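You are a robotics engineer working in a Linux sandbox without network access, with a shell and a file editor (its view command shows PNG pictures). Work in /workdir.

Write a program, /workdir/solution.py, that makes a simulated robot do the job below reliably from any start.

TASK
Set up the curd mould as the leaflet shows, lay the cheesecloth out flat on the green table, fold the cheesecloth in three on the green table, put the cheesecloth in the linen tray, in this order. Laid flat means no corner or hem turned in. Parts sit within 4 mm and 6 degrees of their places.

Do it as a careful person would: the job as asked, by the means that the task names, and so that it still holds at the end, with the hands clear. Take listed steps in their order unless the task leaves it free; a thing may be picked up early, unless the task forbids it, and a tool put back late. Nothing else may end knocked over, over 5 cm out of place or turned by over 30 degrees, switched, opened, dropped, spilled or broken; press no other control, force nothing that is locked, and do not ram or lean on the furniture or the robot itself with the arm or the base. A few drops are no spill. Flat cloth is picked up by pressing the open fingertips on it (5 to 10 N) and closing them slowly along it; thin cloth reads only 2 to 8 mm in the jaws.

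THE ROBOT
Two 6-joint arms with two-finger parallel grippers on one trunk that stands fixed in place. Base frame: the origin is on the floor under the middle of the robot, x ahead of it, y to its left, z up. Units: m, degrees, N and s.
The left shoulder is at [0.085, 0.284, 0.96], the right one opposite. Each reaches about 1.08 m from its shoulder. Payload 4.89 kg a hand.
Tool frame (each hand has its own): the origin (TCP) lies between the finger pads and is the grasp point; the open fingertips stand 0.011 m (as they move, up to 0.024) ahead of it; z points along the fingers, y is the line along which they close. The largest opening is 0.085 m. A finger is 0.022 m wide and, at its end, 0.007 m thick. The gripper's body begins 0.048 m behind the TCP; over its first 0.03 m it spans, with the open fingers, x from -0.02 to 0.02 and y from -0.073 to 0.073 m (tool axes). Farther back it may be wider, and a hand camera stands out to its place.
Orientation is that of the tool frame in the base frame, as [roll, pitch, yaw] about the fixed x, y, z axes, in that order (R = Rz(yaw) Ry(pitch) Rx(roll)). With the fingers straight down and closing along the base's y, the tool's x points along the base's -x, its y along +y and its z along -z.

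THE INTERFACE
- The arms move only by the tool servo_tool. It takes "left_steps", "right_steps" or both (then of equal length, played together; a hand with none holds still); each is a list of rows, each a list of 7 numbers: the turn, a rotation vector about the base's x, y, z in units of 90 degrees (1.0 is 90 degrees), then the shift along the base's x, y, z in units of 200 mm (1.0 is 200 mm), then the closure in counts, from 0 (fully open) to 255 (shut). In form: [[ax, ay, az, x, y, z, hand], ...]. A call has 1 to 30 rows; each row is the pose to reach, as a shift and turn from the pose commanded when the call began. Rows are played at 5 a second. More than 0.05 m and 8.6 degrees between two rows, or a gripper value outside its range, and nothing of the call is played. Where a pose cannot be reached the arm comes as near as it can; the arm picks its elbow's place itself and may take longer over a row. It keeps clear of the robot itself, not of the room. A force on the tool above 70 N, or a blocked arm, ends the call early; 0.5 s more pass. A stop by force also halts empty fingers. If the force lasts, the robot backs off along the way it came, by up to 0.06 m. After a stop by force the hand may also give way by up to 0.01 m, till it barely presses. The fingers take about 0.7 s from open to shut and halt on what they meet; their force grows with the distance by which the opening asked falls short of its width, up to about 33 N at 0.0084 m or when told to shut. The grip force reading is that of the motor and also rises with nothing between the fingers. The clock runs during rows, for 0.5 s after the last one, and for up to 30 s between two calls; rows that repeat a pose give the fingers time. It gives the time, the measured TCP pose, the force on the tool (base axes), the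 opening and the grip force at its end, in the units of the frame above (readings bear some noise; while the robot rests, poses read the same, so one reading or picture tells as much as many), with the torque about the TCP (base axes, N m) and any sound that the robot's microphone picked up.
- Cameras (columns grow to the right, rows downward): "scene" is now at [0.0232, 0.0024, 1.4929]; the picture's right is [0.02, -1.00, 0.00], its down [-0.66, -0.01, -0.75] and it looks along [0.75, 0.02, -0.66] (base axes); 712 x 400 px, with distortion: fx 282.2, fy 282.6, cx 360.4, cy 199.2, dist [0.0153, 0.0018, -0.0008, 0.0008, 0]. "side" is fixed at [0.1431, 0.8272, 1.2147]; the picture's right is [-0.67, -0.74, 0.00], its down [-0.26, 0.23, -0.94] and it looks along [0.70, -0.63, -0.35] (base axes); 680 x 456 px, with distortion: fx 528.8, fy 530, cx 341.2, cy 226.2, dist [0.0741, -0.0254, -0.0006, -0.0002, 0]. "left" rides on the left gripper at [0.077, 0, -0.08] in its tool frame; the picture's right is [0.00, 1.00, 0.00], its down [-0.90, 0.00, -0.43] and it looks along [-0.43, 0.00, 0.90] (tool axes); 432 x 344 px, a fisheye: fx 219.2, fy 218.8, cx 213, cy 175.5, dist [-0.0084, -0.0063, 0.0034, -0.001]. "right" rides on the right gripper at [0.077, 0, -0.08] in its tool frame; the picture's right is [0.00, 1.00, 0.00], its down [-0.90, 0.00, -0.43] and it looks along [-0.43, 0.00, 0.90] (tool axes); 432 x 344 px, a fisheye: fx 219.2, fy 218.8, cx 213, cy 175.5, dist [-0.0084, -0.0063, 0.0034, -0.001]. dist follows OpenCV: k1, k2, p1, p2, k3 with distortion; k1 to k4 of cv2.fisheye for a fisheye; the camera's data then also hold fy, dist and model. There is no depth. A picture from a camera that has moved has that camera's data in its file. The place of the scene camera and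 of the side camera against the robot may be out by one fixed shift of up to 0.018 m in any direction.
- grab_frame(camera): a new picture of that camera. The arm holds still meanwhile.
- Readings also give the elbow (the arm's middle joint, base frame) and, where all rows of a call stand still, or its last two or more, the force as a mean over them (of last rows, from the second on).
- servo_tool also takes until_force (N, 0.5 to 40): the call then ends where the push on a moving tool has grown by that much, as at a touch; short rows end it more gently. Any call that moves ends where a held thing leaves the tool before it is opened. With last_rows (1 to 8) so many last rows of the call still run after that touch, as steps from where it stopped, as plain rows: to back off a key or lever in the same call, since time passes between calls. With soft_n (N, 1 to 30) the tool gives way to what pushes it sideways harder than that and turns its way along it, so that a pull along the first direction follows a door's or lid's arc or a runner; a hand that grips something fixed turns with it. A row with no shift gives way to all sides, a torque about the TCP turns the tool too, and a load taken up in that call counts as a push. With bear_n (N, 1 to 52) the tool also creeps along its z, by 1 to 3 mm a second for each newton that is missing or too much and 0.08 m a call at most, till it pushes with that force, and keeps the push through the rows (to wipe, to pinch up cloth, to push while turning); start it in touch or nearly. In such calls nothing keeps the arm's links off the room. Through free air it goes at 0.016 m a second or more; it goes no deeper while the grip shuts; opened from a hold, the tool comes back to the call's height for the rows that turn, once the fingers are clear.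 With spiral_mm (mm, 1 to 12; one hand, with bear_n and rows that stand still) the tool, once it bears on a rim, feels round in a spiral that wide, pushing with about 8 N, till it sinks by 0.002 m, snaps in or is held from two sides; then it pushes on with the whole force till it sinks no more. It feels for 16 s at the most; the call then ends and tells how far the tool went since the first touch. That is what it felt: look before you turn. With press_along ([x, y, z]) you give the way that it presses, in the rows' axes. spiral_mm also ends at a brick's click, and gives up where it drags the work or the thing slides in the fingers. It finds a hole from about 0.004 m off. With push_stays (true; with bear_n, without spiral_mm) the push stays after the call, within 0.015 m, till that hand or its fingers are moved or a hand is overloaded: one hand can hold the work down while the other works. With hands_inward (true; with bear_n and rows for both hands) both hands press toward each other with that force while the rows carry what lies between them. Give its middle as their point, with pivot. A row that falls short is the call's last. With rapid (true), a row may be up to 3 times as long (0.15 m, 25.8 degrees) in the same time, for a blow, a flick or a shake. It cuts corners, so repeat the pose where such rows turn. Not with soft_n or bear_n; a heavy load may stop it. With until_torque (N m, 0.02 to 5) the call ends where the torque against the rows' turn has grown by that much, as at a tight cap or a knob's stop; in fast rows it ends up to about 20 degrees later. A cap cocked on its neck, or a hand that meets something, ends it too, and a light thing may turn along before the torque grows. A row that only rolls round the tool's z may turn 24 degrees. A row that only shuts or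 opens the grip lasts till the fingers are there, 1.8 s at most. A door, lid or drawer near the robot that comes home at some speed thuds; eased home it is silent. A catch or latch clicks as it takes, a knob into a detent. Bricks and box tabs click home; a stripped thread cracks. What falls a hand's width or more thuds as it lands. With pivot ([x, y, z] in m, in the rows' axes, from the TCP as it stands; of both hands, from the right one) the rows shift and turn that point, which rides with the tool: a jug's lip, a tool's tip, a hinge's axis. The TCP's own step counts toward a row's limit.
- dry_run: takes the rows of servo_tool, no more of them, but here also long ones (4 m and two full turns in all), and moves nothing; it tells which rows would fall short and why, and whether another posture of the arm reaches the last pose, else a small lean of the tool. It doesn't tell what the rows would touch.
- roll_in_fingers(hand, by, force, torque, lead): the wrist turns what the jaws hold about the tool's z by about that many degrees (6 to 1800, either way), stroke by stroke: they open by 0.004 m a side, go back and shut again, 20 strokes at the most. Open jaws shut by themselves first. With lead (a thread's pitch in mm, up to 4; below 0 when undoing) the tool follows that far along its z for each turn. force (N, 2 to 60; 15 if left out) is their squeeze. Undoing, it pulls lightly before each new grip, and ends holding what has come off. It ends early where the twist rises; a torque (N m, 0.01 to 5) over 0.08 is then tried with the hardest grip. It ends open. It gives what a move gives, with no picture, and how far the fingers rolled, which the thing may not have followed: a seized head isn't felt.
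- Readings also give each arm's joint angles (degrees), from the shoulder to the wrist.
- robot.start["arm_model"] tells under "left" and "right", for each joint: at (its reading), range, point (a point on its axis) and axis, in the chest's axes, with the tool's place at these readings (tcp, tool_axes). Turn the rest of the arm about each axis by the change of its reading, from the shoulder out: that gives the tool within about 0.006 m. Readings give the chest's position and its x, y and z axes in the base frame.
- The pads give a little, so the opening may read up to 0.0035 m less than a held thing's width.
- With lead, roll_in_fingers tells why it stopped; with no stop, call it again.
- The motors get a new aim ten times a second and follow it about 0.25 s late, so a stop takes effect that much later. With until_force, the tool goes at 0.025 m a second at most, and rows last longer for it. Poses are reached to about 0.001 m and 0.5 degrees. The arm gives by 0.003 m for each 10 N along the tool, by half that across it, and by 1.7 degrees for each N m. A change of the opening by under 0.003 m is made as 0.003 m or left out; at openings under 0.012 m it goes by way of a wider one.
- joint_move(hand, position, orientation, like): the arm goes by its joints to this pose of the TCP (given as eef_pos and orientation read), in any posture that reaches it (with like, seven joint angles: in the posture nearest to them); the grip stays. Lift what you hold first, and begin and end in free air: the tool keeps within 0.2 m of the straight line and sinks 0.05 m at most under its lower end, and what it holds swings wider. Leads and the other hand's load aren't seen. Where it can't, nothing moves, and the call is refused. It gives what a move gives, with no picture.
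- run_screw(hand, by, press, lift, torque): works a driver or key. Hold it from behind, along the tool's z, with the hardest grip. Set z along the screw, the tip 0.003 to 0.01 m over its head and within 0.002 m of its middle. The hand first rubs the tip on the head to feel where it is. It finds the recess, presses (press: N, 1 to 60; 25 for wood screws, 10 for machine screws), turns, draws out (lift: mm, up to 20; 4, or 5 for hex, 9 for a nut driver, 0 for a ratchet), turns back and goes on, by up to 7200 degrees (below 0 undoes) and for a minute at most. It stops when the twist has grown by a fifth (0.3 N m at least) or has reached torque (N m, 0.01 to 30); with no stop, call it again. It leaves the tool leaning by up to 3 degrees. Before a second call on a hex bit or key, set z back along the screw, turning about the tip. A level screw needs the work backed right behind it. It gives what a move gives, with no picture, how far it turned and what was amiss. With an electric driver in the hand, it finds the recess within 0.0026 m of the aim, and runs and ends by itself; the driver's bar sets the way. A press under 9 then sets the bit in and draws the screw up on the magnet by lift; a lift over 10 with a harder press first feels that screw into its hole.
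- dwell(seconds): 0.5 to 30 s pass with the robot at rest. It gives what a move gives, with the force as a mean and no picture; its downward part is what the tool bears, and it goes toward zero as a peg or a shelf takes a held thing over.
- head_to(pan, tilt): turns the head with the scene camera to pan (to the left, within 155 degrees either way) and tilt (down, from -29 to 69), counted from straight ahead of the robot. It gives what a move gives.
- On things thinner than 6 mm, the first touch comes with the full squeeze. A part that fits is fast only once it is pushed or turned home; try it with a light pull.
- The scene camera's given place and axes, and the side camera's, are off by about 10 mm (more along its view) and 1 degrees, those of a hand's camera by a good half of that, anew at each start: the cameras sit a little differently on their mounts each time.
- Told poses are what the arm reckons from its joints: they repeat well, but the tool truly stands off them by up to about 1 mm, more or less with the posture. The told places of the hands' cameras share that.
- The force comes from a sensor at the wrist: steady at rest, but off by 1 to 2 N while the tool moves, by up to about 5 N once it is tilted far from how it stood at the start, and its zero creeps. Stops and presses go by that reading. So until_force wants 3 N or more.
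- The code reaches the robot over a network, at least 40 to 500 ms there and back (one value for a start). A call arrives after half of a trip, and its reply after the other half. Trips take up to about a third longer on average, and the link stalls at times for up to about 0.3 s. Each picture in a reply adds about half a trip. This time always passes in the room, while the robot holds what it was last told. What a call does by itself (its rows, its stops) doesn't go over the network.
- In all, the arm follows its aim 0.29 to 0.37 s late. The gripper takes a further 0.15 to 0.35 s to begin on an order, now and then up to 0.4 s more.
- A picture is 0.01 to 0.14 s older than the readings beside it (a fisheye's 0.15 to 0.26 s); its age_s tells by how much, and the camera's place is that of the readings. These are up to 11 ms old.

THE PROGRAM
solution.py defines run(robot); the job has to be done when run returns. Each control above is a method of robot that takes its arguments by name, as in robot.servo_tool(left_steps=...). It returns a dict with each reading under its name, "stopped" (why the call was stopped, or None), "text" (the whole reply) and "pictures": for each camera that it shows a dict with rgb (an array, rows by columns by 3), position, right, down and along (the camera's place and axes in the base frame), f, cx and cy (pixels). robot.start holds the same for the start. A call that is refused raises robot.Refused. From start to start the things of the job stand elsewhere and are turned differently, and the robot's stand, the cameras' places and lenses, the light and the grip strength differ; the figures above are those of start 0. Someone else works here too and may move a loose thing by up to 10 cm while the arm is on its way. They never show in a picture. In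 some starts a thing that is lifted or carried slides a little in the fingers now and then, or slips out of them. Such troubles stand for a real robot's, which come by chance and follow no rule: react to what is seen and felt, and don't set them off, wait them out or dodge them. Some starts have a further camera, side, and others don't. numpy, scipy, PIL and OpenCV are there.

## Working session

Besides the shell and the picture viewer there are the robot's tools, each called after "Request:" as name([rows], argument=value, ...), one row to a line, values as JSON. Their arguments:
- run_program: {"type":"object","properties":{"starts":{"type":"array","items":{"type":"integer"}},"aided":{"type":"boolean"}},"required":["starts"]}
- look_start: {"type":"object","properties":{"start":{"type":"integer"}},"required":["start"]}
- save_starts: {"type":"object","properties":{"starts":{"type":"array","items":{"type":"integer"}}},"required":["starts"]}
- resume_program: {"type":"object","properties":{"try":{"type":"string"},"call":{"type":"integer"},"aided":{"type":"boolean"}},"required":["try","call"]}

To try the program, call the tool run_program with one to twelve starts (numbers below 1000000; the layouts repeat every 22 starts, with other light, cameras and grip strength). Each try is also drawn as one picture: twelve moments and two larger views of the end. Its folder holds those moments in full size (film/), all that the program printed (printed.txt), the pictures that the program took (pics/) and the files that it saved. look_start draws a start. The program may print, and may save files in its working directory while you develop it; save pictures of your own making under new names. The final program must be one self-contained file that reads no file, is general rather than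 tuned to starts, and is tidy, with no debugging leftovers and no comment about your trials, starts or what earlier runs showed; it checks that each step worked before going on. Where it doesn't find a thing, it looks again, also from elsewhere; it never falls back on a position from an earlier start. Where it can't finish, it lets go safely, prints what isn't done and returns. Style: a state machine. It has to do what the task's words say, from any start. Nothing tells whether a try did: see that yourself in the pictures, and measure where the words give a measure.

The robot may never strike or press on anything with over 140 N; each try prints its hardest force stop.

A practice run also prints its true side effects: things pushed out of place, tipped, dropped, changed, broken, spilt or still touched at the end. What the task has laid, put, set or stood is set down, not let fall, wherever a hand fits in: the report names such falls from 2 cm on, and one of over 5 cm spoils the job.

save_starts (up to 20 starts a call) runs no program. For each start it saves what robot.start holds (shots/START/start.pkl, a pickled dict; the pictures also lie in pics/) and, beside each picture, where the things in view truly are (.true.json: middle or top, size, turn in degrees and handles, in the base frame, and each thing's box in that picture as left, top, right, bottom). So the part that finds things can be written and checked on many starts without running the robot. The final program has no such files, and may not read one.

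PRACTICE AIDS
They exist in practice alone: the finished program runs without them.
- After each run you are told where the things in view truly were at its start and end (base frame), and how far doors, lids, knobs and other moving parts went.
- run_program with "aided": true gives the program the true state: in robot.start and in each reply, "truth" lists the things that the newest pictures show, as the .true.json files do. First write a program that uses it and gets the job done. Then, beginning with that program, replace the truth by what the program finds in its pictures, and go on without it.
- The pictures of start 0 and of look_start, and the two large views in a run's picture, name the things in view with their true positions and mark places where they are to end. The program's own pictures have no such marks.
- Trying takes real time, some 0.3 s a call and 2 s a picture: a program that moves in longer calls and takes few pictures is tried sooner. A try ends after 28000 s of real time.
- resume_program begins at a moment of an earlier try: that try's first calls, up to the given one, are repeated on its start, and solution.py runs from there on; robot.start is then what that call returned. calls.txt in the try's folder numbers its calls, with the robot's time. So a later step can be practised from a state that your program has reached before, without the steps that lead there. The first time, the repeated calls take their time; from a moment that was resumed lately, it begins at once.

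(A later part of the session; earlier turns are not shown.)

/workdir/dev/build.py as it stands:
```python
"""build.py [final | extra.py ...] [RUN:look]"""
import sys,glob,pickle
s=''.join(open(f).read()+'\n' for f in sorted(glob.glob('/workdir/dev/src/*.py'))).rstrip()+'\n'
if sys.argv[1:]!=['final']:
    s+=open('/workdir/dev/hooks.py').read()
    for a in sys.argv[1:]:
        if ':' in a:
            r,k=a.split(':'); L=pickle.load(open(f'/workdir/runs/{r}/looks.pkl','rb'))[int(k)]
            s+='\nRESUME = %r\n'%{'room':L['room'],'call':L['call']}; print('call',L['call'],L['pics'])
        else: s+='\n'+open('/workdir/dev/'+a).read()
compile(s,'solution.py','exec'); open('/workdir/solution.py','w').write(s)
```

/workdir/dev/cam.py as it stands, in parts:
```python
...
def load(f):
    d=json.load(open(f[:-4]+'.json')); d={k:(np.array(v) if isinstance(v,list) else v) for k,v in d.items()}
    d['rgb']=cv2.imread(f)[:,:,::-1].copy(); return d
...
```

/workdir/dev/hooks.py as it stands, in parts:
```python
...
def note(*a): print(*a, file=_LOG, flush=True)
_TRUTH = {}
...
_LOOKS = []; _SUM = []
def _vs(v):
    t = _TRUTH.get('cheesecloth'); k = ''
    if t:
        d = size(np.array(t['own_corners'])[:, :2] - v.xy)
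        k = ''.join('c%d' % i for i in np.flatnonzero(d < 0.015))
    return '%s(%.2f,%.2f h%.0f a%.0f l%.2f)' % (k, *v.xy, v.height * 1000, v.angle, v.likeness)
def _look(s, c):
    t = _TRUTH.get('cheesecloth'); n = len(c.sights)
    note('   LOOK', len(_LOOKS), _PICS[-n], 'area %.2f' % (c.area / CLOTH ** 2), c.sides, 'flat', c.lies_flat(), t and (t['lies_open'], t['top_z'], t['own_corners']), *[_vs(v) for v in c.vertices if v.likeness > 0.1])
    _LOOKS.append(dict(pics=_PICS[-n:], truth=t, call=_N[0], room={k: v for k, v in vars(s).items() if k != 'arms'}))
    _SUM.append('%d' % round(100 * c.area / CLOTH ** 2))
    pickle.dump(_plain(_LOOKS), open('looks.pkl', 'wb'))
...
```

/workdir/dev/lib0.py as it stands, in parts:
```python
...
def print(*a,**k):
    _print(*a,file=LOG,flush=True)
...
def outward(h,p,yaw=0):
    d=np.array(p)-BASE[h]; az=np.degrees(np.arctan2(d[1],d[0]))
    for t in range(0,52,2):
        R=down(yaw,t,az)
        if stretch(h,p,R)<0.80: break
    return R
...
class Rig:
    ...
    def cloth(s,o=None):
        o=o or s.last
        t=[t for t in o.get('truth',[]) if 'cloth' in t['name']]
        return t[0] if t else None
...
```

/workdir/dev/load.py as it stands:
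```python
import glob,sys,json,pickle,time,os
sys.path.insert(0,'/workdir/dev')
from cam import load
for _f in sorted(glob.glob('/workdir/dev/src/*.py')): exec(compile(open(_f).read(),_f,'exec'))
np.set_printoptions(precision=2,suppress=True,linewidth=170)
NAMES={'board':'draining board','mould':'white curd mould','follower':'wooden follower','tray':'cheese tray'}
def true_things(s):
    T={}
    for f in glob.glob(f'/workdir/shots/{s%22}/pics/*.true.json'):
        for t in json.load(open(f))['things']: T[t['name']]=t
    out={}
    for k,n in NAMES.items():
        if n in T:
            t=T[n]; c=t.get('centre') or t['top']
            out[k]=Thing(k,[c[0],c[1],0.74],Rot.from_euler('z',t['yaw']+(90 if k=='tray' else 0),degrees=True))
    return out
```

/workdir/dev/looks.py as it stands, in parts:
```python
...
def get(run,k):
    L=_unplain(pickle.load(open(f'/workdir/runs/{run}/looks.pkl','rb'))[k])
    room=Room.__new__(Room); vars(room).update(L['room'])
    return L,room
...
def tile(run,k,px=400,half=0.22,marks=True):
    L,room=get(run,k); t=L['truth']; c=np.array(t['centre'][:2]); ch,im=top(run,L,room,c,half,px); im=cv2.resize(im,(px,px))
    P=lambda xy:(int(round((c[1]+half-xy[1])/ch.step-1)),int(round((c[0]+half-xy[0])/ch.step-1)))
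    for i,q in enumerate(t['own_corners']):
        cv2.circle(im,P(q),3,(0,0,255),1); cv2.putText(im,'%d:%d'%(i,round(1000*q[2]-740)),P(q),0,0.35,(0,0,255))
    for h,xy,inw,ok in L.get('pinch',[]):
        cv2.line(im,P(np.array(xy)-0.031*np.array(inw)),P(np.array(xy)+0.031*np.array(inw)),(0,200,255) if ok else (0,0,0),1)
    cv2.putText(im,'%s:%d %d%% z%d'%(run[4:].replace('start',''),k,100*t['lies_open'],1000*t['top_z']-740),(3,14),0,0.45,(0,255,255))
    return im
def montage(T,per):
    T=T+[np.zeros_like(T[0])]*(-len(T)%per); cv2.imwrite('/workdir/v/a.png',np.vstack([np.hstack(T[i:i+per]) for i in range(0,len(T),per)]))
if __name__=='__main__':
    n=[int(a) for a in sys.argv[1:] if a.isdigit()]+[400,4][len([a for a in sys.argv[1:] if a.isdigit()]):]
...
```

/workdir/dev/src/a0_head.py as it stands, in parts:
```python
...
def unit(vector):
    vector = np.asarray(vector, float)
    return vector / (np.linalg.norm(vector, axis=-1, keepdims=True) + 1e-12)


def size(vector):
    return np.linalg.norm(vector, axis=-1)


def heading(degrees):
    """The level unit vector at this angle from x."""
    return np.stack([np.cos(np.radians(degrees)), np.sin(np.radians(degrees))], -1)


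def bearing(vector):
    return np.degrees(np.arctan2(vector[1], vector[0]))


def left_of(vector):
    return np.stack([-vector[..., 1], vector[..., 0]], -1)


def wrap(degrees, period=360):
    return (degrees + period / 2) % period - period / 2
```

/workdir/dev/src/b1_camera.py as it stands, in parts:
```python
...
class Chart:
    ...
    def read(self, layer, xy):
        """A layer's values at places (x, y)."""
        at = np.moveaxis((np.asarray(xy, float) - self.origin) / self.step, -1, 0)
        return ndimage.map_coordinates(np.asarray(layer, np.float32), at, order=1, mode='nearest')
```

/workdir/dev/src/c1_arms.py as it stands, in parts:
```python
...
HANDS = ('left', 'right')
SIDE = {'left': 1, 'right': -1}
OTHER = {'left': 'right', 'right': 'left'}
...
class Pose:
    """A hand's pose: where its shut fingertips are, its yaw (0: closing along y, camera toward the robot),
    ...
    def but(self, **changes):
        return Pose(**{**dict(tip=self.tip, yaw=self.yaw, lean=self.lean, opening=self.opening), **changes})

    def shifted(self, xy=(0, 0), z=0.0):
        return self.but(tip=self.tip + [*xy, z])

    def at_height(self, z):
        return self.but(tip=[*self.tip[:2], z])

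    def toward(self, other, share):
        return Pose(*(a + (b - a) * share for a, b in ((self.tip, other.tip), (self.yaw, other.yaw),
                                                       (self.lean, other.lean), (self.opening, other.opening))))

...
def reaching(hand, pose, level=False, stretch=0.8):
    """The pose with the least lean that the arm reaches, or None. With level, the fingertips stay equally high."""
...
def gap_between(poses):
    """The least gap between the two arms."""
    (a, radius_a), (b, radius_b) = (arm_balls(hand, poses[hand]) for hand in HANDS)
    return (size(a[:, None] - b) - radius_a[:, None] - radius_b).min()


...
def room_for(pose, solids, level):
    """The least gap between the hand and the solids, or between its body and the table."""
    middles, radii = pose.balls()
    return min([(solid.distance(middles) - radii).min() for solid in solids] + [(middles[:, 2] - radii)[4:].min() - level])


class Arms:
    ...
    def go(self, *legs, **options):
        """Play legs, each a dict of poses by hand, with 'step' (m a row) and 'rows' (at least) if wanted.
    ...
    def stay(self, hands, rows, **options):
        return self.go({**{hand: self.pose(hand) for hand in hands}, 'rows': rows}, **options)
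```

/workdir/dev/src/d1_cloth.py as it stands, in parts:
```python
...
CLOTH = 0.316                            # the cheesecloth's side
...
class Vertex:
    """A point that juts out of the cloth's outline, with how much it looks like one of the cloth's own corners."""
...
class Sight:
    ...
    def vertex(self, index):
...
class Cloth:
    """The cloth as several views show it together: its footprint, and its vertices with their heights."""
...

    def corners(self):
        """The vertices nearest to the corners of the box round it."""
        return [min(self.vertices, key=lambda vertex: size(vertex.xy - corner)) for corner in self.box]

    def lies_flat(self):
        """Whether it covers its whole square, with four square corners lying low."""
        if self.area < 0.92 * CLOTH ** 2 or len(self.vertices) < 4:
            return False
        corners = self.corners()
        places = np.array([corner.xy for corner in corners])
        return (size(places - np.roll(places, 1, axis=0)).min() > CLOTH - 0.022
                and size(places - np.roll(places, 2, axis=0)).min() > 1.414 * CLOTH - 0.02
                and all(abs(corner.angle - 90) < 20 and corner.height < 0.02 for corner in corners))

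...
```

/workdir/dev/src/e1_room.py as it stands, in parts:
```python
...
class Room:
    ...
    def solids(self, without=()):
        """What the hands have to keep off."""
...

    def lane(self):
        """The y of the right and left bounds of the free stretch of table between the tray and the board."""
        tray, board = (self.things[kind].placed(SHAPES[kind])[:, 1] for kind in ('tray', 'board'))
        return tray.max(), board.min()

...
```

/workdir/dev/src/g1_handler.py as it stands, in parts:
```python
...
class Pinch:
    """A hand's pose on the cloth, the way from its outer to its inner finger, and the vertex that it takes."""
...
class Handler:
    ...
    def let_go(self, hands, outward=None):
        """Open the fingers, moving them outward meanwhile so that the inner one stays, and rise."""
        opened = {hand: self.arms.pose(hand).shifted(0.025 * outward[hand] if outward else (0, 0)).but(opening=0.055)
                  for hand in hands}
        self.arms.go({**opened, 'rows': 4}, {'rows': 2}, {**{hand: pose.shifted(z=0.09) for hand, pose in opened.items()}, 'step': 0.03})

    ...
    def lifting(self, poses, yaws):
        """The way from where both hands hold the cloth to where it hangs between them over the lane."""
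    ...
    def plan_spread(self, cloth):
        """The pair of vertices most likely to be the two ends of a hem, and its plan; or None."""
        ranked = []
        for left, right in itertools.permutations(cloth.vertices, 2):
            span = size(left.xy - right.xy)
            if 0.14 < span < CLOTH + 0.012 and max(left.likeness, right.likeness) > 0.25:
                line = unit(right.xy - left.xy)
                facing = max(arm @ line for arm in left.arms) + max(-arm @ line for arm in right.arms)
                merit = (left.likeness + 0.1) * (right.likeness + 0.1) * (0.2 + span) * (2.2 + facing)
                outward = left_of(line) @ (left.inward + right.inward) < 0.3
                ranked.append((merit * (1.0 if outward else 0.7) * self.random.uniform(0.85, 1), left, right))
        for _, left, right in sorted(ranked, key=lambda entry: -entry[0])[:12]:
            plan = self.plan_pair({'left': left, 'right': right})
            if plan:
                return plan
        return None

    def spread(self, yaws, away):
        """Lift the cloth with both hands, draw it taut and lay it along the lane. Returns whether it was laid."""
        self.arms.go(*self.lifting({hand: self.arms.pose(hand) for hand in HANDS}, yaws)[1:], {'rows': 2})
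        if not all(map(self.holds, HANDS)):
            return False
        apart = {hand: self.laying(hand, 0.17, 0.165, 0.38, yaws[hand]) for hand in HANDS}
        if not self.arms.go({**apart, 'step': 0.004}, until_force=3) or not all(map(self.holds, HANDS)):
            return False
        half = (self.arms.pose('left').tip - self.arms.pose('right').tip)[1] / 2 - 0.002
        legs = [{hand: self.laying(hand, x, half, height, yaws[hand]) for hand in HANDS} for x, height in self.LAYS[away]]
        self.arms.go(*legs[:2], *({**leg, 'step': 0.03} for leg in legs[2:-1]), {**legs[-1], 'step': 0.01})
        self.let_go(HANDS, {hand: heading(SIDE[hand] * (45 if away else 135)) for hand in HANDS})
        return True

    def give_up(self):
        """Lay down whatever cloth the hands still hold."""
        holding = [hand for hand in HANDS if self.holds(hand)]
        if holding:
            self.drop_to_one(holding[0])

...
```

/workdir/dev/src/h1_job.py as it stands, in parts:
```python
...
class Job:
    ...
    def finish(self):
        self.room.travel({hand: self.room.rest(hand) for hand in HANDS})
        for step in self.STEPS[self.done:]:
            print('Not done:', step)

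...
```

```bash
cd /workdir && python - <<'EOF'
def sub(f,a,b,n=1):
    s=open(f).read(); assert s.count(a)>=1,(f,a); open(f,'w').write(s.replace(a,b) if n==0 else s.replace(a,b,n))
f='dev/src/g1_handler.py'
sub(f,"""            if min(gap_between(poses['left'], poses['right']) for poses in self.lifting(shut, plan[1])) > 0.015 \\
                    and gap_between(left.pose, right.pose) > 0.015:
                return plan
""","""            coming = [{hand: self.arms.pose(hand).toward(pinch.pose, share).at_height(self.room.level + 0.14)
                       for hand, pinch in plan[0].items()} for share in (0.6, 0.8, 1)]
            if min(map(gap_between, coming + self.lifting(shut, plan[1]))) > 0.012:
                return plan
""")
sub(f,"""        opened = {hand: self.arms.pose(hand).shifted(0.025 * outward[hand] if outward else (0, 0)).but(opening=0.055)
                  for hand in hands}
""","""        opened = {}
        for hand in hands:
            now = self.arms.pose(hand)
            wide = now.shifted(0.025 * outward[hand] if outward else (0, 0)).but(opening=0.055)
            opened[hand] = self.room.toward(hand, now.but(opening=0.018), wide)
""")
sub(f,"""        half = (self.arms.pose('left').tip - self.arms.pose('right').tip)[1] / 2 - 0.002
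""","""        half = min((self.arms.pose('left').tip - self.arms.pose('right').tip)[1], np.ptp(self.room.lane()) - 0.06) / 2 - 0.002
""")
sub(f,"""        self.let_go(HANDS, {hand: heading(SIDE[hand] * (45 if away else 135)) for hand in HANDS})
        return True
""","""        self.unpinch(away)
        return True

    def unpinch(self, away):
        self.let_go(HANDS, {hand: heading(SIDE[hand] * (45 if away else 135)) for hand in HANDS})
""")
sub(f,"""        ranked = []
""","""        ranked = []
        if cloth.area > 0.5 * CLOTH ** 2 and cloth.area > 0.72 * cloth.sides.prod():
            corners = cloth.corners()
            for ends in zip(corners, corners[1:] + corners[:1]):
                left, right = sorted(ends, key=lambda corner: -corner.xy[1])
                ranked.append((1 + size(left.xy - right.xy) + 0.1 * (left.likeness + right.likeness)
                               + self.random.uniform(0, 0.03), left, right))
""")
f='dev/src/e1_room.py'
sub(f,"""    def lane(self):""","""    def toward(self, hand, start, aim):
        \"\"\"The pose farthest along the way from start to aim that things leave room for.\"\"\"
        way = [start.toward(aim, share) for share in np.linspace(0, 1, 21)[1:]]
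        return [start, *itertools.takewhile(lambda pose: room_for(pose, self.solids(), self.level) > 0.002, way)][-1]

    def lane(self):""")
f='dev/src/d1_cloth.py'
s=open(f).read()
a=s.index('    def corners(self):'); b=s.index('    def lies_flat')
s=s[:a]+'''    def corners(self):
        """Its outermost points toward the corners of the box round it, in their order."""
        depths = self.points @ unit(unit(self.box - np.roll(self.box, 1, 0)) + unit(self.box - np.roll(self.box, -1, 0))).T
        tips = [self.points[depth > depth.max() - 0.003].mean(axis=0) for depth in depths.T]
        return [Vertex(tip, [unit(tips[i - 1] - tip), unit(tips[i - 3] - tip)],
                       max([vertex.likeness for vertex in self.vertices if size(vertex.xy - tip) < 0.012], default=0.0))
                for i, tip in enumerate(tips)]

'''+s[b:]
open(f,'w').write(s)
f='dev/hooks.py'
sub(f,"""def _vs(v):
    t = _TRUTH.get('cheesecloth'); k = ''""","""def _vs(v):
    t = _LOOKS[-1]['truth'] if _LOOKS else None; k = ''""")
s=open(f).read()
l1=[l for l in s.split('\n') if l.startswith("    note('   LOOK'")][0]; l2=[l for l in s.split('\n') if l.startswith("    _LOOKS.append")][0]
s=s.replace(l1+'\n'+l2, l2+'\n'+l1.replace('len(_LOOKS)','len(_LOOKS) - 1')).replace("< 0.015))\n    return '%s(","< 0.025))\n    return '%s(")
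open(f,'w').write(s)
EOF
cat > dev/x3.py <<'EOF'
Cloth.lies_flat = lambda s: False
_PS = {'hem30': (0.03, 0.013, 0), 'hem42': (0.042, 0.013, 0), 'diag': None, 'small': (0.006, 0.014, 4)}
def trial(job, away, P, R):
    room, arms, H = job.room, job.arms, job.handler
    cs = sorted(job.cloth.corners(), key=lambda c: c.xy[0]); cs = cs[2:] if away else cs[:2]
    cs = dict(zip(HANDS, sorted(cs, key=lambda c: -c.xy[1])))
    pinches, yaws, outs, sweep = {}, {}, {}, {}
    turn = wrap(90 - bearing(cs['left'].xy - cs['right'].xy))
    for h, c in cs.items():
        along = unit(cs[OTHER[h]].xy - c.xy); across = left_of(along) * np.sign(left_of(along) @ c.inward)
        if P == 'diag': inward, mid, tilt, sweep[h] = unit(along + across), c.xy + 0.03 * unit(along + across), 0, 0.06
        else: a, b, tilt = _PS[P]; inward, mid, sweep[h] = along, c.xy + a * along + b * across, a + 0.03
        pose = Pose([*mid, room.level], wrap(bearing(inward) + 90, 180), inward * tilt, 0.062)
        pose = pose.but(lean=max((reaching(h, pose.shifted(k * inward), level=True) or reaching(h, pose)).lean.tolist() for k in (0.031,)))
        for k in range(12):
            if room_for(pose, room.solids(), room.level) > 0.001: break
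            pose = pose.shifted(0.002 * inward); sweep[h] += 0.002
        pinches[h] = Pinch(pose, inward, c); yaws[h] = pose.yaw + turn; outs[h] = -heading(bearing(inward) + turn)
    def unpinch(away):
        if R == 'plain': return H.let_go(HANDS, outs)
        if R == 'squeegee':
            low = {h: arms.pose(h).at_height(room.level + 0.004).but(opening=0.012) for h in HANDS}
            arms.go({**low, 'rows': 3}, {'rows': 3}, {**{h: room.toward(h, low[h], low[h].shifted(sweep[h] * outs[h])) for h in HANDS}, 'step': 0.008})
        else:
            arms.go({h: arms.pose(h).at_height(room.level + 0.002) for h in HANDS})
            opt = dict(bear_n=3, press_along=[0, 0, -1]); arms.stay(HANDS, 4, **opt)
            now = {h: arms.pose(h) for h in HANDS}
            if R == 'iron':
                low = {h: now[h].but(opening=0.012) for h in HANDS}
                arms.go({**low, 'rows': 3}, {'rows': 3}, {**{h: room.toward(h, low[h], low[h].shifted(sweep[h] * outs[h])) for h in HANDS}, 'step': 0.008}, **opt)
            else:
                arms.go({**{h: room.toward(h, now[h].but(opening=0.012), now[h].shifted(0.033 * outs[h]).but(opening=0.066)) for h in HANDS}, 'rows': 8}, {'rows': 3}, **opt)
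        arms.go({**{h: arms.pose(h).shifted(z=0.09) for h in HANDS}, 'step': 0.03})
    H.unpinch = unpinch
    ok = len(H.pinch(pinches)) == 2
    if not ok: H.let_go(HANDS)
    elif not H.spread(yaws, away): H.give_up(); ok = False
    del H.unpinch
    return ok
def main(job):
    rng = np.random.default_rng(START); state = 'survey'; away = True; n = 0
    while time.time() - _T0 < 2300 and state != 'finish':
        try:
            if state in ('spread', 'trail') and job.cloth.area > 0.8 * CLOTH ** 2:
                P, R = rng.choice(list(_PS)), rng.choice(['plain', 'squeegee', 'iron', 'press'])
                away = not [x for x in _SUM if x in 'EN'][-1] == 'E'
                k = len(_LOOKS); ok = trial(job, away, P, R)
                note('TRIAL', k, P, R, 'E' if away else 'N', ok); state = 'check_cloth'; _SUM.pop(-2 if ok else -1)
            else: state = getattr(job, state)()
        except (Blocked, Missing) as e:
            note('TROUBLE', state, e); _SUM.append('!' + str(e)[:40]); state = 'recover'; n += 1
            if n > 5: break
    job.finish()
EOF
python dev/build.py x3.py
```

```text
(no output)
```

Request:
run_program(starts=[12,13,14,15,16,17,18,19,22,29,31,33], aided=true)

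```text
start 12: the program ran to its end; ended at 746 s after 373 calls; force stops 0; side effects: none; picture: runs/024_start12/film.png
truly, at the start (base frame, m): draining board middle [0.868, 0.191, 0.753], turned 169.0 degrees; white curd mould middle [0.681, 0.229, 0.769], turned -74.0 degrees; wooden follower middle [0.771, 0.368, 0.762], turned -155.0 degrees; cheesecloth middle [0.822, -0.112, 0.758], its own corners [[0.761, -0.142, 0.741], [0.81, -0.218, 0.741], [0.831, -0.026, 0.761], [0.809, -0.027, 0.741]], 22% lying open; green table top [0.875, -0.1, 0.74], turned -90.0 degrees; cheese tray top [0.825, -0.45, 0.746], turned -90.0 degrees
truly, at the end (base frame, m): draining board middle [0.868, 0.191, 0.753], turned 169.0 degrees; white curd mould middle [0.867, 0.191, 0.787], turned -72.0 degrees; wooden follower middle [0.868, 0.192, 0.818], turned -154.0 degrees; cheesecloth middle [0.786, -0.134, 0.743], its own corners [[0.916, -0.282, 0.741], [0.892, -0.056, 0.741], [0.652, -0.059, 0.741], [0.619, -0.243, 0.741]], 75% lying open; green table top [0.875, -0.1, 0.74], turned -90.0 degrees; cheese tray top [0.825, -0.45, 0.746], turned -90.0 degrees; linen tray middle [0.825, -0.45, 0.755], turned -90.0 degrees
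Not done: the cheesecloth laid flat
Not done: the cheesecloth folded in three
Not done: the cheesecloth in the tray
m+ in f+ in 20 [x+ c1+] E 97 N 88 !stopped in row 4 (left hand): the held t 87 E 91 N 86 E 93 N 79 [x+ x+] N 70 [c1+ c0+] E 94 N 91 E 89 N 81 E 92 N 90 E | done 1 real 2366

start 13: the program ran to its end; ended at 699 s after 331 calls; force stops 2, the hardest at 70 N; side effects: none; picture: runs/024_start13/film.png
truly, at the start (base frame, m): draining board middle [0.794, 0.133, 0.753], turned -101.0 degrees; white curd mould middle [0.809, 0.364, 0.769], turned -175.0 degrees; wooden follower middle [0.688, 0.355, 0.762], turned -35.0 degrees; cheesecloth middle [0.89, -0.047, 0.767], its own corners [[0.836, -0.02, 0.741], [0.879, -0.123, 0.741], [0.845, -0.081, 0.786], [0.883, 0.05, 0.741]], 19% lying open; green table top [0.875, -0.1, 0.74], turned -90.0 degrees; cheese tray top [0.825, -0.45, 0.746], turned -90.0 degrees; linen tray middle [0.825, -0.45, 0.755], turned -90.0 degrees
truly, at the end (base frame, m): draining board middle [0.794, 0.133, 0.753], turned -101.0 degrees; white curd mould middle [0.793, 0.133, 0.787], turned -175.0 degrees; wooden follower middle [0.794, 0.134, 0.818], turned -33.0 degrees; cheesecloth middle [0.738, -0.137, 0.744], its own corners [[0.822, 0.026, 0.741], [0.856, -0.267, 0.741], [0.627, -0.293, 0.771], [0.596, -0.018, 0.741]], 82% lying open; green table top [0.875, -0.1, 0.74], turned -90.0 degrees; cheese tray top [0.825, -0.45, 0.746], turned -90.0 degrees; linen tray middle [0.825, -0.45, 0.755], turned -90.0 degrees
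Not done: the cheesecloth laid flat
Not done: the cheesecloth folded in three
Not done: the cheesecloth in the tray
!stopped in row 4 (left hand): the force  !stopped in row 4 (left hand): the force  m+ !stopped in row 9 (left hand): the held t m+ in f+ !stopped in row 10 (left hand): the held  f+ in 19 [c1+] T 22 [c3+ x+] E 49 [c2+ c1+] N 66 [c3+ x+] E 73 [x+ c1+] N 81 E 94 !stopped in row 4 (left hand): the held t T 39 [c1+ c3+] fail T 39 [x+] T 33 [x+ x+] E 56 [c3+ c2+] N 82 | done 1 real 2310

start 14: the program ran to its end; ended at 619 s after 327 calls; force stops 0; side effects: yd cheese cloth is still touched; picture: runs/024_start14/film.png
truly, at the start (base frame, m): draining board middle [0.721, 0.244, 0.753], turned 109.0 degrees; white curd mould middle [0.881, 0.366, 0.769], turned 167.0 degrees; wooden follower middle [0.658, 0.414, 0.762], turned 109.0 degrees; cheesecloth middle [0.857, 0.0, 0.759], its own corners [[0.801, -0.007, 0.741], [0.882, -0.084, 0.741], [0.875, 0.108, 0.746], [0.814, 0.073, 0.741]], 23% lying open; green table top [0.875, 0.0, 0.74], turned -90.0 degrees; cheese tray top [0.825, -0.35, 0.746], turned -90.0 degrees; linen tray middle [0.825, -0.35, 0.755], turned -90.0 degrees
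truly, at the end (base frame, m): draining board middle [0.721, 0.244, 0.753], turned 109.0 degrees; white curd mould middle [0.722, 0.245, 0.787], turned 168.0 degrees; wooden follower middle [0.722, 0.245, 0.818], turned 109.0 degrees; cheesecloth middle [0.589, 0.427, 0.832], its own corners [[0.762, 0.395, 0.741], [0.505, 0.461, 0.75], [0.555, 0.447, 1.036], [0.529, 0.454, 0.756]], 22% lying open; green table top [0.875, 0.0, 0.74], turned -90.0 degrees; cheese tray top [0.825, -0.35, 0.746], turned -90.0 degrees; linen tray middle [0.825, -0.35, 0.755], turned -90.0 degrees
Not done: the cheesecloth laid flat
Not done: the cheesecloth folded in three
Not done: the cheesecloth in the tray
m+ in f+ in 21 [x+ c1+] E 87 N 87 E 87 N 77 [x+ c1+] E 89 N 80 E 85 N 76 [c2+ c3+] N 85 E 93 N 31 [x+] T 10 [x+ x-] | done 1 real 2419

start 15: the program ran to its end; ended at 674 s after 306 calls; force stops 0; side effects: none; picture: runs/024_start15/film.png
truly, at the start (base frame, m): draining board middle [0.806, 0.179, 0.753], turned -15.0 degrees; white curd mould middle [0.856, 0.431, 0.769], turned 173.0 degrees; wooden follower middle [0.707, 0.385, 0.762], turned -94.0 degrees; cheesecloth middle [0.842, -0.088, 0.764], its own corners [[0.789, -0.104, 0.741], [0.857, -0.169, 0.744], [0.784, -0.119, 0.77], [0.845, 0.001, 0.741]], 20% lying open; green table top [0.875, -0.05, 0.74], turned -90.0 degrees; cheese tray top [0.825, -0.4, 0.746], turned -90.0 degrees; linen tray middle [0.825, -0.4, 0.755], turned -90.0 degrees
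truly, at the end (base frame, m): draining board middle [0.806, 0.179, 0.753], turned -15.0 degrees; white curd mould middle [0.806, 0.178, 0.787], turned 172.0 degrees; wooden follower middle [0.806, 0.178, 0.818], turned -95.0 degrees; cheesecloth middle [0.751, -0.103, 0.744], its own corners [[0.603, 0.039, 0.741], [0.87, 0.001, 0.741], [0.883, -0.27, 0.745], [0.611, -0.194, 0.741]], 88% lying open; green table top [0.875, -0.05, 0.74], turned -90.0 degrees; cheese tray top [0.825, -0.4, 0.746], turned -90.0 degrees; linen tray middle [0.825, -0.4, 0.755], turned -90.0 degrees
Not done: the cheesecloth laid flat
Not done: the cheesecloth folded in three
Not done: the cheesecloth in the tray
m+ in f+ in 19 [x+ c1+] E 62 [c0+ x+] N 78 [c3+ c2+] E 94 !stopped in row 4 (right hand): the held  T 43 [c2+ x+] E 40 [c2+ x+] E 64 [c2+] T 34 [c0+] T 36 [c1+ c2+] E 81 N 87 E 91 N | done 1 real 2306

start 16: the program ran to its end; ended at 678 s after 289 calls; force stops 0; side effects: none; picture: runs/024_start16/film.png
truly, at the start (base frame, m): draining board middle [0.841, 0.338, 0.753], turned 3.0 degrees; white curd mould middle [0.839, 0.562, 0.769], turned -177.0 degrees; wooden follower middle [0.673, 0.376, 0.762], turned -171.0 degrees; cheesecloth middle [0.765, 0.104, 0.765], its own corners [[0.706, 0.093, 0.741], [0.773, 0.017, 0.748], [0.717, 0.082, 0.784], [0.783, 0.181, 0.741]], 19% lying open; cheese tray top [0.825, -0.25, 0.746], turned -90.0 degrees; linen tray middle [0.825, -0.25, 0.755], turned -90.0 degrees
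truly, at the end (base frame, m): draining board middle [0.841, 0.338, 0.753], turned 3.0 degrees; white curd mould middle [0.841, 0.338, 0.787], turned -177.0 degrees; wooden follower middle [0.841, 0.338, 0.818], turned -171.0 degrees; cheesecloth middle [0.762, 0.069, 0.741], its own corners [[0.612, 0.231, 0.746], [0.6, -0.077, 0.741], [0.912, -0.088, 0.754], [0.92, 0.215, 0.747]], 100% lying open; green table top [0.875, 0.1, 0.74], turned -90.0 degrees; cheese tray top [0.825, -0.25, 0.746], turned -90.0 degrees; linen tray middle [0.825, -0.25, 0.755], turned -90.0 degrees
Not done: the cheesecloth laid flat
Not done: the cheesecloth folded in three
Not done: the cheesecloth in the tray
m+ in f+ in 17 [x+ c1+] E 45 [c2+ c0+] fail T 43 [c3+ x+] E 42 [c2+ x+] N 38 [c0c2+] T 31 [x+] T 25 [c0+ c2+] E 49 [c0+ c1+] N 81 E 97 N 94 E 100 | done 1 real 2317

start 17: the program ran to its end; ended at 624 s after 348 calls; force stops 0; side effects: none; picture: runs/024_start17/film.png
truly, at the start (base frame, m): draining board middle [0.798, 0.134, 0.753], turned -90.0 degrees; white curd mould middle [0.865, 0.333, 0.769], turned -95.0 degrees; wooden follower middle [0.74, 0.416, 0.762], turned 6.0 degrees; cheesecloth middle [0.833, -0.132, 0.764], its own corners [[0.779, -0.15, 0.741], [0.848, -0.217, 0.742], [0.791, -0.166, 0.78], [0.823, -0.036, 0.741]], 20% lying open; green table top [0.875, -0.1, 0.74], turned -90.0 degrees; cheese tray top [0.825, -0.45, 0.746], turned -90.0 degrees
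truly, at the end (base frame, m): draining board middle [0.798, 0.134, 0.753], turned -90.0 degrees; white curd mould middle [1.0, 0.059, 0.769], turned -74.0 degrees; wooden follower middle [0.999, 0.058, 0.8], turned 45.0 degrees; cheesecloth middle [0.729, -0.136, 0.75], its own corners [[0.857, -0.197, 0.741], [0.632, -0.149, 0.741], [0.773, -0.122, 0.741], [0.863, -0.135, 0.747]], 38% lying open; green table top [0.875, -0.1, 0.74], turned -90.0 degrees; cheese tray top [0.825, -0.45, 0.746], turned -90.0 degrees; linen tray middle [0.825, -0.45, 0.755], turned -90.0 degrees
Not done: the cheesecloth laid flat
Not done: the cheesecloth folded in three
Not done: the cheesecloth in the tray
m- m+ in f+ in 20 [x+ c1+] fail T 37 [c0- x+] 36 [c0+ x+] E 53 [c1+ x+] E 36 [c2+ x+] N 69 [c2+ c1+] E 92 N 95 E 92 N 79 [x+ c3+] N 89 !stopped in row 4 (right hand): the held  T !the mould !the mould !the mould !the mould !the mould | done 1 real 2105

start 18: the program ran to its end; ended at 687 s after 350 calls; force stops 1, the hardest at 75 N; side effects: none; picture: runs/024_start18/film.png
truly, at the start (base frame, m): draining board middle [0.783, 0.132, 0.753], turned 96.0 degrees; white curd mould middle [0.869, 0.338, 0.769], turned -97.0 degrees; wooden follower middle [0.742, 0.317, 0.762], turned -46.0 degrees; cheesecloth middle [0.873, -0.1, 0.764], its own corners [[0.84, -0.074, 0.741], [0.857, -0.18, 0.742], [0.776, -0.09, 0.741], [0.924, 0.001, 0.741]], 20% lying open; green table top [0.875, -0.05, 0.74], turned -90.0 degrees; cheese tray top [0.825, -0.4, 0.746], turned -90.0 degrees; linen tray middle [0.825, -0.4, 0.755], turned -90.0 degrees
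truly, at the end (base frame, m): draining board middle [0.783, 0.132, 0.753], turned 96.0 degrees; white curd mould middle [0.782, 0.133, 0.787], turned -98.0 degrees; wooden follower middle [0.782, 0.132, 0.818], turned -46.0 degrees; cheesecloth middle [0.857, -0.065, 0.748], its own corners [[0.873, -0.271, 0.745], [0.909, -0.046, 0.741], [0.818, 0.069, 0.745], [0.686, -0.078, 0.741]], 50% lying open; green table top [0.875, -0.05, 0.74], turned -90.0 degrees; cheese tray top [0.825, -0.4, 0.746], turned -90.0 degrees; linen tray middle [0.825, -0.4, 0.755], turned -90.0 degrees
Not done: the cheesecloth laid flat
Not done: the cheesecloth folded in three
Not done: the cheesecloth in the tray
m+ in f+ in 18 [c3+ c2+] N 48 [x+ c2+] E 89 !stopped in row 4 (left hand): the held t T 44 [x+] T 33 [c0+ x+] E 34 [c0+ c2+] N 31 [c1+ x+] E 58 [c0+ c3+] N 86 E 95 !stopped in row 4 (left hand): the held t 83 !stopped in row 5 (right hand): the force T 83 !stopped in row 4 (left hand): the held t T 32 [x+] T 26 [x+ x+] E | done 1 real 2501

start 19: the program ran to its end; ended at 639 s after 325 calls; force stops 0; side effects: none; picture: runs/024_start19/film.png
truly, at the start (base frame, m): draining board middle [0.834, 0.163, 0.753], turned -82.0 degrees; white curd mould middle [0.824, 0.439, 0.769], turned 77.0 degrees; wooden follower middle [0.683, 0.345, 0.762], turned 118.0 degrees; cheesecloth middle [0.818, -0.101, 0.764], its own corners [[0.765, -0.089, 0.741], [0.817, -0.182, 0.741], [0.765, -0.113, 0.775], [0.819, -0.005, 0.741]], 17% lying open; green table top [0.875, -0.1, 0.74], turned -90.0 degrees; cheese tray top [0.825, -0.45, 0.746], turned -90.0 degrees; linen tray middle [0.825, -0.45, 0.755], turned -90.0 degrees; leaflet middle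 [1.051, 0.348, 0.873], turned -91.0 degrees
truly, at the end (base frame, m): draining board middle [0.834, 0.163, 0.753], turned -82.0 degrees; white curd mould middle [0.834, 0.163, 0.787], turned 78.0 degrees; wooden follower middle [0.835, 0.162, 0.818], turned 123.0 degrees; cheesecloth middle [0.76, -0.124, 0.741], its own corners [[0.608, -0.275, 0.748], [0.61, 0.024, 0.742], [0.912, 0.03, 0.747], [0.909, -0.272, 0.76]], 100% lying open; green table top [0.875, -0.1, 0.74], turned -90.0 degrees; cheese tray top [0.825, -0.45, 0.746], turned -90.0 degrees; linen tray middle [0.825, -0.45, 0.755], turned -90.0 degrees
Not done: the cheesecloth laid flat
Not done: the cheesecloth folded in three
Not done: the cheesecloth in the tray
m- m+ in f+ in 16 [c3+ c2+] fail T 21 [c1+ x+] E 34 [x+ c3+] N 33 [x+ x+] E 28 [c1+ x+] E 36 [c0+] T 47 [c0+ c3+] N 68 [c1+ x+] E 90 N 89 E 85 N 71 [x+ x+] N 81 E | done 1 real 2379

start 22: the program ran to its end; ended at 598 s after 304 calls; force stops 0; side effects: none; picture: runs/024_start22/film.png
truly, at the start (base frame, m): draining board middle [0.731, 0.243, 0.753], turned 31.0 degrees; white curd mould middle [0.887, 0.454, 0.769], turned -78.0 degrees; wooden follower middle [0.749, 0.444, 0.762], turned -129.0 degrees; cheesecloth middle [0.844, 0.016, 0.759], its own corners [[0.807, -0.012, 0.741], [0.858, -0.083, 0.742], [0.817, 0.095, 0.758], [0.823, 0.095, 0.741]], 19% lying open; green table top [0.875, 0.05, 0.74], turned -90.0 degrees; cheese tray top [0.825, -0.3, 0.746], turned -90.0 degrees; linen tray middle [0.825, -0.3, 0.755], turned -90.0 degrees
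truly, at the end (base frame, m): draining board middle [0.731, 0.243, 0.753], turned 31.0 degrees; white curd mould middle [0.732, 0.243, 0.787], turned -80.0 degrees; wooden follower middle [0.733, 0.243, 0.818], turned -129.0 degrees; cheesecloth middle [0.792, 0.003, 0.741], its own corners [[0.655, -0.167, 0.741], [0.627, 0.126, 0.749], [0.925, 0.168, 0.741], [0.92, -0.116, 0.741]], 97% lying open; green table top [0.875, 0.05, 0.74], turned -90.0 degrees; cheese tray top [0.825, -0.3, 0.746], turned -90.0 degrees; linen tray middle [0.825, -0.3, 0.755], turned -90.0 degrees
Not done: the cheesecloth laid flat
Not done: the cheesecloth folded in three
Not done: the cheesecloth in the tray
m+ in f+ in 17 [x+ c1+] E 86 !stopped in row 4 (right hand): the held  T 29 [x+ c3+] N 37 [x+ c0+] E 41 [c0-] 35 [x+ c3+] E 47 [x+ c0+] E 34 [x+] T 27 [x+] T 34 [c1+ x+] E 53 [x+ x+] N 75 [c2+ c3+] E | done 1 real 2370

start 29: the program ran to its end; ended at 635 s after 323 calls; force stops 0; side effects: none; picture: runs/024_start29/film.png
truly, at the start (base frame, m): draining board middle [0.801, 0.2, 0.753], turned 104.0 degrees; white curd mould middle [0.894, 0.427, 0.769], turned -74.0 degrees; wooden follower middle [0.703, 0.457, 0.762], turned -18.0 degrees; cheesecloth middle [0.809, -0.016, 0.765], its own corners [[0.764, 0.0, 0.741], [0.803, -0.107, 0.741], [0.758, 0.011, 0.766], [0.833, 0.073, 0.741]], 17% lying open; green table top [0.875, 0.0, 0.74], turned -90.0 degrees; cheese tray top [0.825, -0.35, 0.746], turned -90.0 degrees; linen tray middle [0.825, -0.35, 0.755], turned -90.0 degrees
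truly, at the end (base frame, m): draining board middle [0.801, 0.2, 0.753], turned 104.0 degrees; white curd mould middle [0.8, 0.201, 0.787], turned -75.0 degrees; wooden follower middle [0.8, 0.201, 0.818], turned -18.0 degrees; cheesecloth middle [0.774, -0.046, 0.754], its own corners [[0.596, -0.006, 0.741], [0.82, -0.123, 0.756], [0.933, -0.124, 0.746], [0.785, -0.006, 0.741]], 34% lying open; green table top [0.875, 0.0, 0.74], turned -90.0 degrees; cheese tray top [0.825, -0.35, 0.746], turned -90.0 degrees; linen tray middle [0.825, -0.35, 0.755], turned -90.0 degrees
Not done: the cheesecloth laid flat
Not done: the cheesecloth folded in three
Not done: the cheesecloth in the tray
m- m+ in f+ in 16 [x+ c1+] N 41 [x+ c0+] E 53 [x+ c0+] N 79 [x+ c3+] E 74 [c2+ x+] N 71 [c2+ x+] N 72 [c3+] T 57 [x+ c0+] E 43 [c1+ x+] E 35 [x+ c0+] N 39 [x+] T 25 [c2+ x+] E 33 [c2+ c0+] fail T | done 1 real 2370

start 31: the program ran to its end; ended at 672 s after 344 calls; force stops 0; side effects: none; picture: runs/024_start31/film.png
truly, at the start (base frame, m): draining board middle [0.734, 0.157, 0.753], turned 156.0 degrees; white curd mould middle [0.868, 0.35, 0.769], turned -110.0 degrees; wooden follower middle [0.68, 0.341, 0.762], turned 108.0 degrees; cheesecloth middle [0.815, -0.152, 0.762], its own corners [[0.777, -0.109, 0.741], [0.793, -0.23, 0.741], [0.79, -0.097, 0.766], [0.82, -0.076, 0.742]], 17% lying open; cheese tray top [0.825, -0.45, 0.746], turned -90.0 degrees; linen tray middle [0.825, -0.45, 0.755], turned -90.0 degrees
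truly, at the end (base frame, m): draining board middle [0.734, 0.157, 0.753], turned 156.0 degrees; white curd mould middle [0.734, 0.157, 0.787], turned -114.0 degrees; wooden follower middle [0.735, 0.157, 0.818], turned 108.0 degrees; cheesecloth middle [0.731, -0.125, 0.743], its own corners [[0.883, -0.277, 0.741], [0.833, 0.002, 0.741], [0.592, -0.052, 0.744], [0.613, -0.241, 0.741]], 81% lying open; green table top [0.875, -0.1, 0.74], turned -90.0 degrees; cheese tray top [0.825, -0.45, 0.746], turned -90.0 degrees; linen tray middle [0.825, -0.45, 0.755], turned -90.0 degrees
Not done: the cheesecloth laid flat
Not done: the cheesecloth folded in three
Not done: the cheesecloth in the tray
m+ in f+ in 16 [c2+ c1+] N 38 [x+ c2+] fail T 25 [x+ c1+] E 34 [x+ c3+] E 30 [c1+] T 40 [x+ x+] E 54 [c2+ c3+] N 94 E 95 N 70 [c2+ c3+] N 81 E 93 N 84 E 83 N | done 1 real 2406

start 33: the program ran to its end; ended at 675 s after 364 calls; force stops 0; side effects: none; picture: runs/024_start33/film.png
truly, at the start (base frame, m): draining board middle [0.745, 0.308, 0.753], turned -97.0 degrees; white curd mould middle [0.862, 0.515, 0.769], turned -90.0 degrees; wooden follower middle [0.689, 0.489, 0.762], turned 34.0 degrees; cheesecloth middle [0.908, 0.031, 0.766], its own corners [[0.875, 0.059, 0.741], [0.913, -0.052, 0.741], [0.851, 0.03, 0.749], [0.899, 0.14, 0.741]], 18% lying open; green table top [0.875, 0.05, 0.74], turned -90.0 degrees; cheese tray top [0.825, -0.3, 0.746], turned -90.0 degrees; leaflet middle [1.045, 0.363, 0.873], turned -89.0 degrees
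truly, at the end (base frame, m): draining board middle [0.745, 0.308, 0.753], turned -97.0 degrees; white curd mould middle [0.745, 0.309, 0.787], turned -91.0 degrees; wooden follower middle [0.745, 0.309, 0.818], turned 34.0 degrees; cheesecloth middle [0.784, 0.008, 0.753], its own corners [[0.911, -0.057, 0.756], [0.832, -0.034, 0.741], [0.632, 0.041, 0.747], [0.782, 0.029, 0.741]], 30% lying open; green table top [0.875, 0.05, 0.74], turned -90.0 degrees; cheese tray top [0.825, -0.3, 0.746], turned -90.0 degrees; linen tray middle [0.825, -0.3, 0.755], turned -90.0 degrees
Not done: the cheesecloth laid flat
Not done: the cheesecloth folded in three
Not done: the cheesecloth in the tray
m+ in f+ in 17 [x+] T 33 [x+ x+] E 56 [c0+ c3+] N 88 E 94 N 91 E 93 N 88 E 86 N 71 [x+ c2+] E 76 [c0+ c3+] N 78 [c2+] T 29 [c2+ c1+] N 41 [c2+] T 34 [c2+] T | done 1 real 2372
```

```bash
cd /workdir; for s in 13 18 17; do echo "--- $s"; grep -B3 -m2 "TROUBLE" runs/024_start$s/log.txt | cut -c1-250; done; echo; grep -B5 "TROUBLE.*the force" runs/024_start18/log.txt | cut -c1-260; echo; grep -A14 "TROUBLE trail\|TROUBLE spread" runs/024_start17/log.txt | cut -c1-200 | head -24
```

```text
--- 13
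== survey
#1 t=1 r=3 n15  L [0.4073, 0.5976, 1.0248] F[-4.9, -2.3, 3.1] w0.0851 g0 R [0.6401, -0.2451, 1.0372] F[0.0, 0.9, 0.1] w0.0851 g0 stopped in row 4 (left hand): the force on the tool passed its limit at 70 N (the readings are from after the stop); the 
TROUBLE survey stopped in row 4 (left hand): the force on the tool passed its limit at 70 N (the readings are from after the stop); the commanded pose is now the measured one
== recover
#2 t=3 r=6 n8  L [0.4143, 0.5809, 1.0248] F[-3.9, 1.0, 0.1] w0.0851 g0 R [0.6286, -0.2674, 1.0363] F[-0.4, -0.7, 0.7] w0.0851 g0 stopped in row 4 (left hand): the force on the tool passed its limit at 70 N (the readings are from after the stop); the 
TROUBLE recover stopped in row 4 (left hand): the force on the tool passed its limit at 70 N (the readings are from after the stop); the commanded pose is now the measured one
--- 18
#114 t=199 r=581 n5 bear_n L [0.6713, 0.064, 0.76] F[-0.8, 0.8, 6.6] w0.0634 g2 R [0.6248, -0.225, 0.7601] F[-1.1, -0.1, 6.8] w0.0634 g1 
#115 t=202 r=595 n10 bear_n L [0.667, 0.0334, 0.7647] F[1.1, 2.0, 8.0] w0.0000 g1 R [0.6306, -0.1943, 0.7648] F[0.9, -1.9, 6.8] w0.0020 g7 
#116 t=203 r=603 n4  L [0.6664, 0.0333, 0.7813] F[0.1, -0.1, -0.4] w0.0000 g0 R [0.6305, -0.1941, 0.7823] F[0.4, 0.5, 0.2] w0.0020 g7 stopped in row 4 (left hand): the held thing left the tool; the commanded pose is now the measured one
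TROUBLE spread stopped in row 4 (left hand): the held thing left the tool; the commanded pose is now the measured one
--
#258 t=496 r=1814 n5 bear_n L [0.6471, 0.0258, 0.7598] F[-1.1, 1.4, 7.0] w0.0634 g1 R [0.636, -0.2379, 0.761] F[-1.2, -0.5, 7.2] w0.0637 g2 
#259 t=499 r=1825 n10 bear_n L [0.6461, -0.0056, 0.7647] F[-0.4, 2.5, 7.9] w0.0013 g2 R [0.6372, -0.2068, 0.7652] F[0.8, -1.7, 5.9] w0.0000 g0 
#260 t=501 r=1829 n4  L [0.6453, -0.0055, 0.7821] F[0.1, 0.2, 0.0] w0.0007 g0 R [0.6367, -0.206, 0.7821] F[-0.2, 0.2, -0.2] w0.0000 g0 stopped in row 4 (left hand): the held thing left the tool; the commanded pose is now the measured one
TROUBLE spread stopped in row 4 (left hand): the held thing left the tool; the commanded pose is now the measured one
--- 17
#279 t=504 r=1822 n5 bear_n L [0.8278, 0.0242, 0.7652] F[-0.5, -2.9, 3.7] w0.0616 g0 R [0.8586, -0.2473, 0.7604] F[-1.1, -2.0, 7.0] w0.0620 g2 
#280 t=506 r=1831 n10 bear_n L [0.8318, -0.006, 0.7657] F[-1.0, 1.8, 7.7] w0.0020 g29 R [0.8556, -0.2157, 0.7648] F[1.1, -2.1, 7.6] w0.0000 g28 
#281 t=508 r=1835 n4  L [0.8313, -0.0059, 0.7828] F[-0.4, -0.7, -0.6] w0.0020 g29 R [0.8549, -0.2158, 0.7818] F[0.8, -0.1, -0.8] w0.0000 g28 stopped in row 4 (right hand): the held thing left the tool; the commanded pose is now the measured one
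TROUBLE spread stopped in row 4 (right hand): the held thing left the tool; the commanded pose is now the measured one
--
#294 t=539 r=1947 n6  L [0.7193, 0.419, 1.0734] F[0.7, -0.2, -0.1] w0.0836 g0 
#296 t=542 r=1953 n10  L [0.7606, 0.0997, 1.0736] F[0.2, 0.0, 0.8] w0.0836 g0 
#298 t=545 r=1958 n10  L [0.8599, 0.4005, 1.074] F[-0.3, 0.3, 0.2] w0.0836 g0 
TROUBLE check_mould the mould

#273 t=519 r=1863 n8  L [0.641, -0.0445, 0.8331] F[-1.2, 22.0, 1.5] w0.0620 g0 R [0.6405, -0.172, 0.8331] F[1.8, -21.8, -1.2] w0.0611 g0 
#274 t=520 r=1866 n3  L [0.6422, -0.0432, 0.7799] F[-0.4, 42.7, -3.3] w0.0607 g0 R [0.642, -0.1719, 0.7779] F[1.2, -42.5, 3.0] w0.0620 g0  row 3 (row 3: the arm would meet the other arm; short by 0.006 m and 0.0 degrees)
#275 t=522 r=1870 n5 bear_n L [0.6422, -0.0432, 0.7683] F[-0.9, 41.9, -1.4] w0.0611 g0 R [0.6418, -0.172, 0.7671] F[1.8, -41.8, 2.5] w0.0617 g0 
#276 t=524 r=1876 n5 bear_n L [0.6424, -0.0434, 0.7609] F[-1.0, 43.9, 4.2] w0.0620 g0 R [0.6421, -0.1728, 0.7603] F[-0.3, -45.8, 9.8] w0.0634 g3 
#277 t=525 r=1883 n10 bear_n L [0.6436, -0.0481, 0.7663] F[0.9, 0.1, 3.0] w0.0205 g0 R [0.643, -0.1676, 0.7656] F[-0.2, 0.4, 3.5] w0.0205 g0 stopped in row 5 (right hand): the force on the tool passed its limit at 75 N (the readings are from after the stop) (h
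TROUBLE spread stopped in row 5 (right hand): the force on the tool passed its limit at 75 N (the readings are from after the stop) (hand on the other arm); the commanded pose is now the measured one

TROUBLE spread stopped in row 4 (right hand): the held thing left the tool; the commanded pose is now the measured one
== recover
#282 t=510 r=1844 n5  R [0.8545, -0.2157, 0.8413] F[-0.4, -0.7, -1.5] w0.0852 g0 
#283 t=513 r=1857 n12  R [0.5598, -0.4001, 1.0439] F[0.4, -0.4, -0.6] w0.0852 g0 
#284 t=518 r=1880 n18  L [0.9606, -0.0669, 1.2104] F[0.0, 2.9, 2.9] w0.0020 g28 
#285 t=523 r=1916 n24  L [0.6306, -0.1861, 0.7744] F[0.4, -0.1, 0.4] w0.0020 g28 
#286 t=526 r=1924 n9  L [0.6183, -0.1865, 0.8643] F[0.2, -0.7, 0.1] w0.0544 g0 
#287 t=530 r=1929 n16  L [0.5594, 0.3998, 1.0439] F[-0.3, -1.3, 0.1] w0.0836 g0 R [0.56, -0.4001, 1.0439] F[0.7, -0.3, -0.4] w0.0852 g0 
== check_mould
#288 t=533 r=1933 n12  L [0.839, 0.1345, 0.9233] F[0.0, -0.7, 0.5] w0.0836 g0 
   refit 332_left.png board err [1.1 0.9 0.2] tilt 0.0/0 seen 1.00
   refit 332_left.png mould err [-211.2   69.7   18.2] tilt 0.0/0 seen 0.31
#290 t=534 r=1937 n3  L [0.834, 0.1367, 0.8948] F[0.1, -0.9, 0.5] w0.0836 g0 
#292 t=537 r=1943 n8  L [0.7998, 0.2994, 1.0737] F[0.2, -0.6, -0.3] w0.0836 g0 
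#294 t=539 r=1947 n6  L [0.7193, 0.419, 1.0734] F[0.7, -0.2, -0.1] w0.0836 g0 
```

```bash
cd /workdir && cat > dev/t_trials.py <<'EOF'
exec(open('/workdir/dev/looks.py').read().split("if __name__")[0])
R=sys.argv[1]; rows=[]
for d in sorted(glob.glob(f'runs/{R}_start*')):
    run=d[5:]; LL=pickle.load(open(d+'/looks.pkl','rb'))
    for l in open(d+'/log.txt'):
        if l.startswith('TRIAL'):
            _,k,P,Rl,lay,ok=l.split(); k=int(k)
            if k<len(LL): rows.append((P,Rl,lay,run,k,ok,LL[k-1]['truth']['lies_open'],LL[k]['truth']['lies_open']))
rows.sort(key=lambda r:(r[2],r[0],r[1]))
for lay in 'EN':
    for P in sorted({r[0] for r in rows}):
        print(lay,P,*['%s:%d>%d'%(r[1][:2],r[6]*100,r[7]*100) for r in rows if r[0]==P and r[2]==lay])
T=[]
for r in rows:
    if r[2]==sys.argv[2]:
        im=tile(r[3],r[4],250,0.2); cv2.putText(im,r[0]+' '+r[1],(3,244),0,0.5,(255,255,0)); T.append(im)
montage(T,7)
EOF
python dev/t_trials.py 024 E
```

```text
E diag ir:82>97 ir:83>92 ir:89>87 pl:92>90 pr:94>94 sq:87>95 sq:87>86
E hem30 ir:86>95 pl:96>93 pl:96>92 pr:85>94 sq:91>92
E hem42 ir:82>85 ir:85>84 pr:82>93 pr:95>86
E small pl:95>100 pr:81>95 pr:92>95 sq:89>96
N diag pr:82>91 pr:92>96 sq:99>98 sq:89>95
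N hem30 ir:86>81 ir:85>76 ir:94>23 pl:93>87 pr:90>82 pr:87>87 sq:92>85
N hem42 ir:92>79 ir:96>92 pl:95>79 pl:94>71 pr:88>82 sq:86>72 sq:95>89 sq:87>77
N small ir:94>92 pl:93>91 sq:97>95
```

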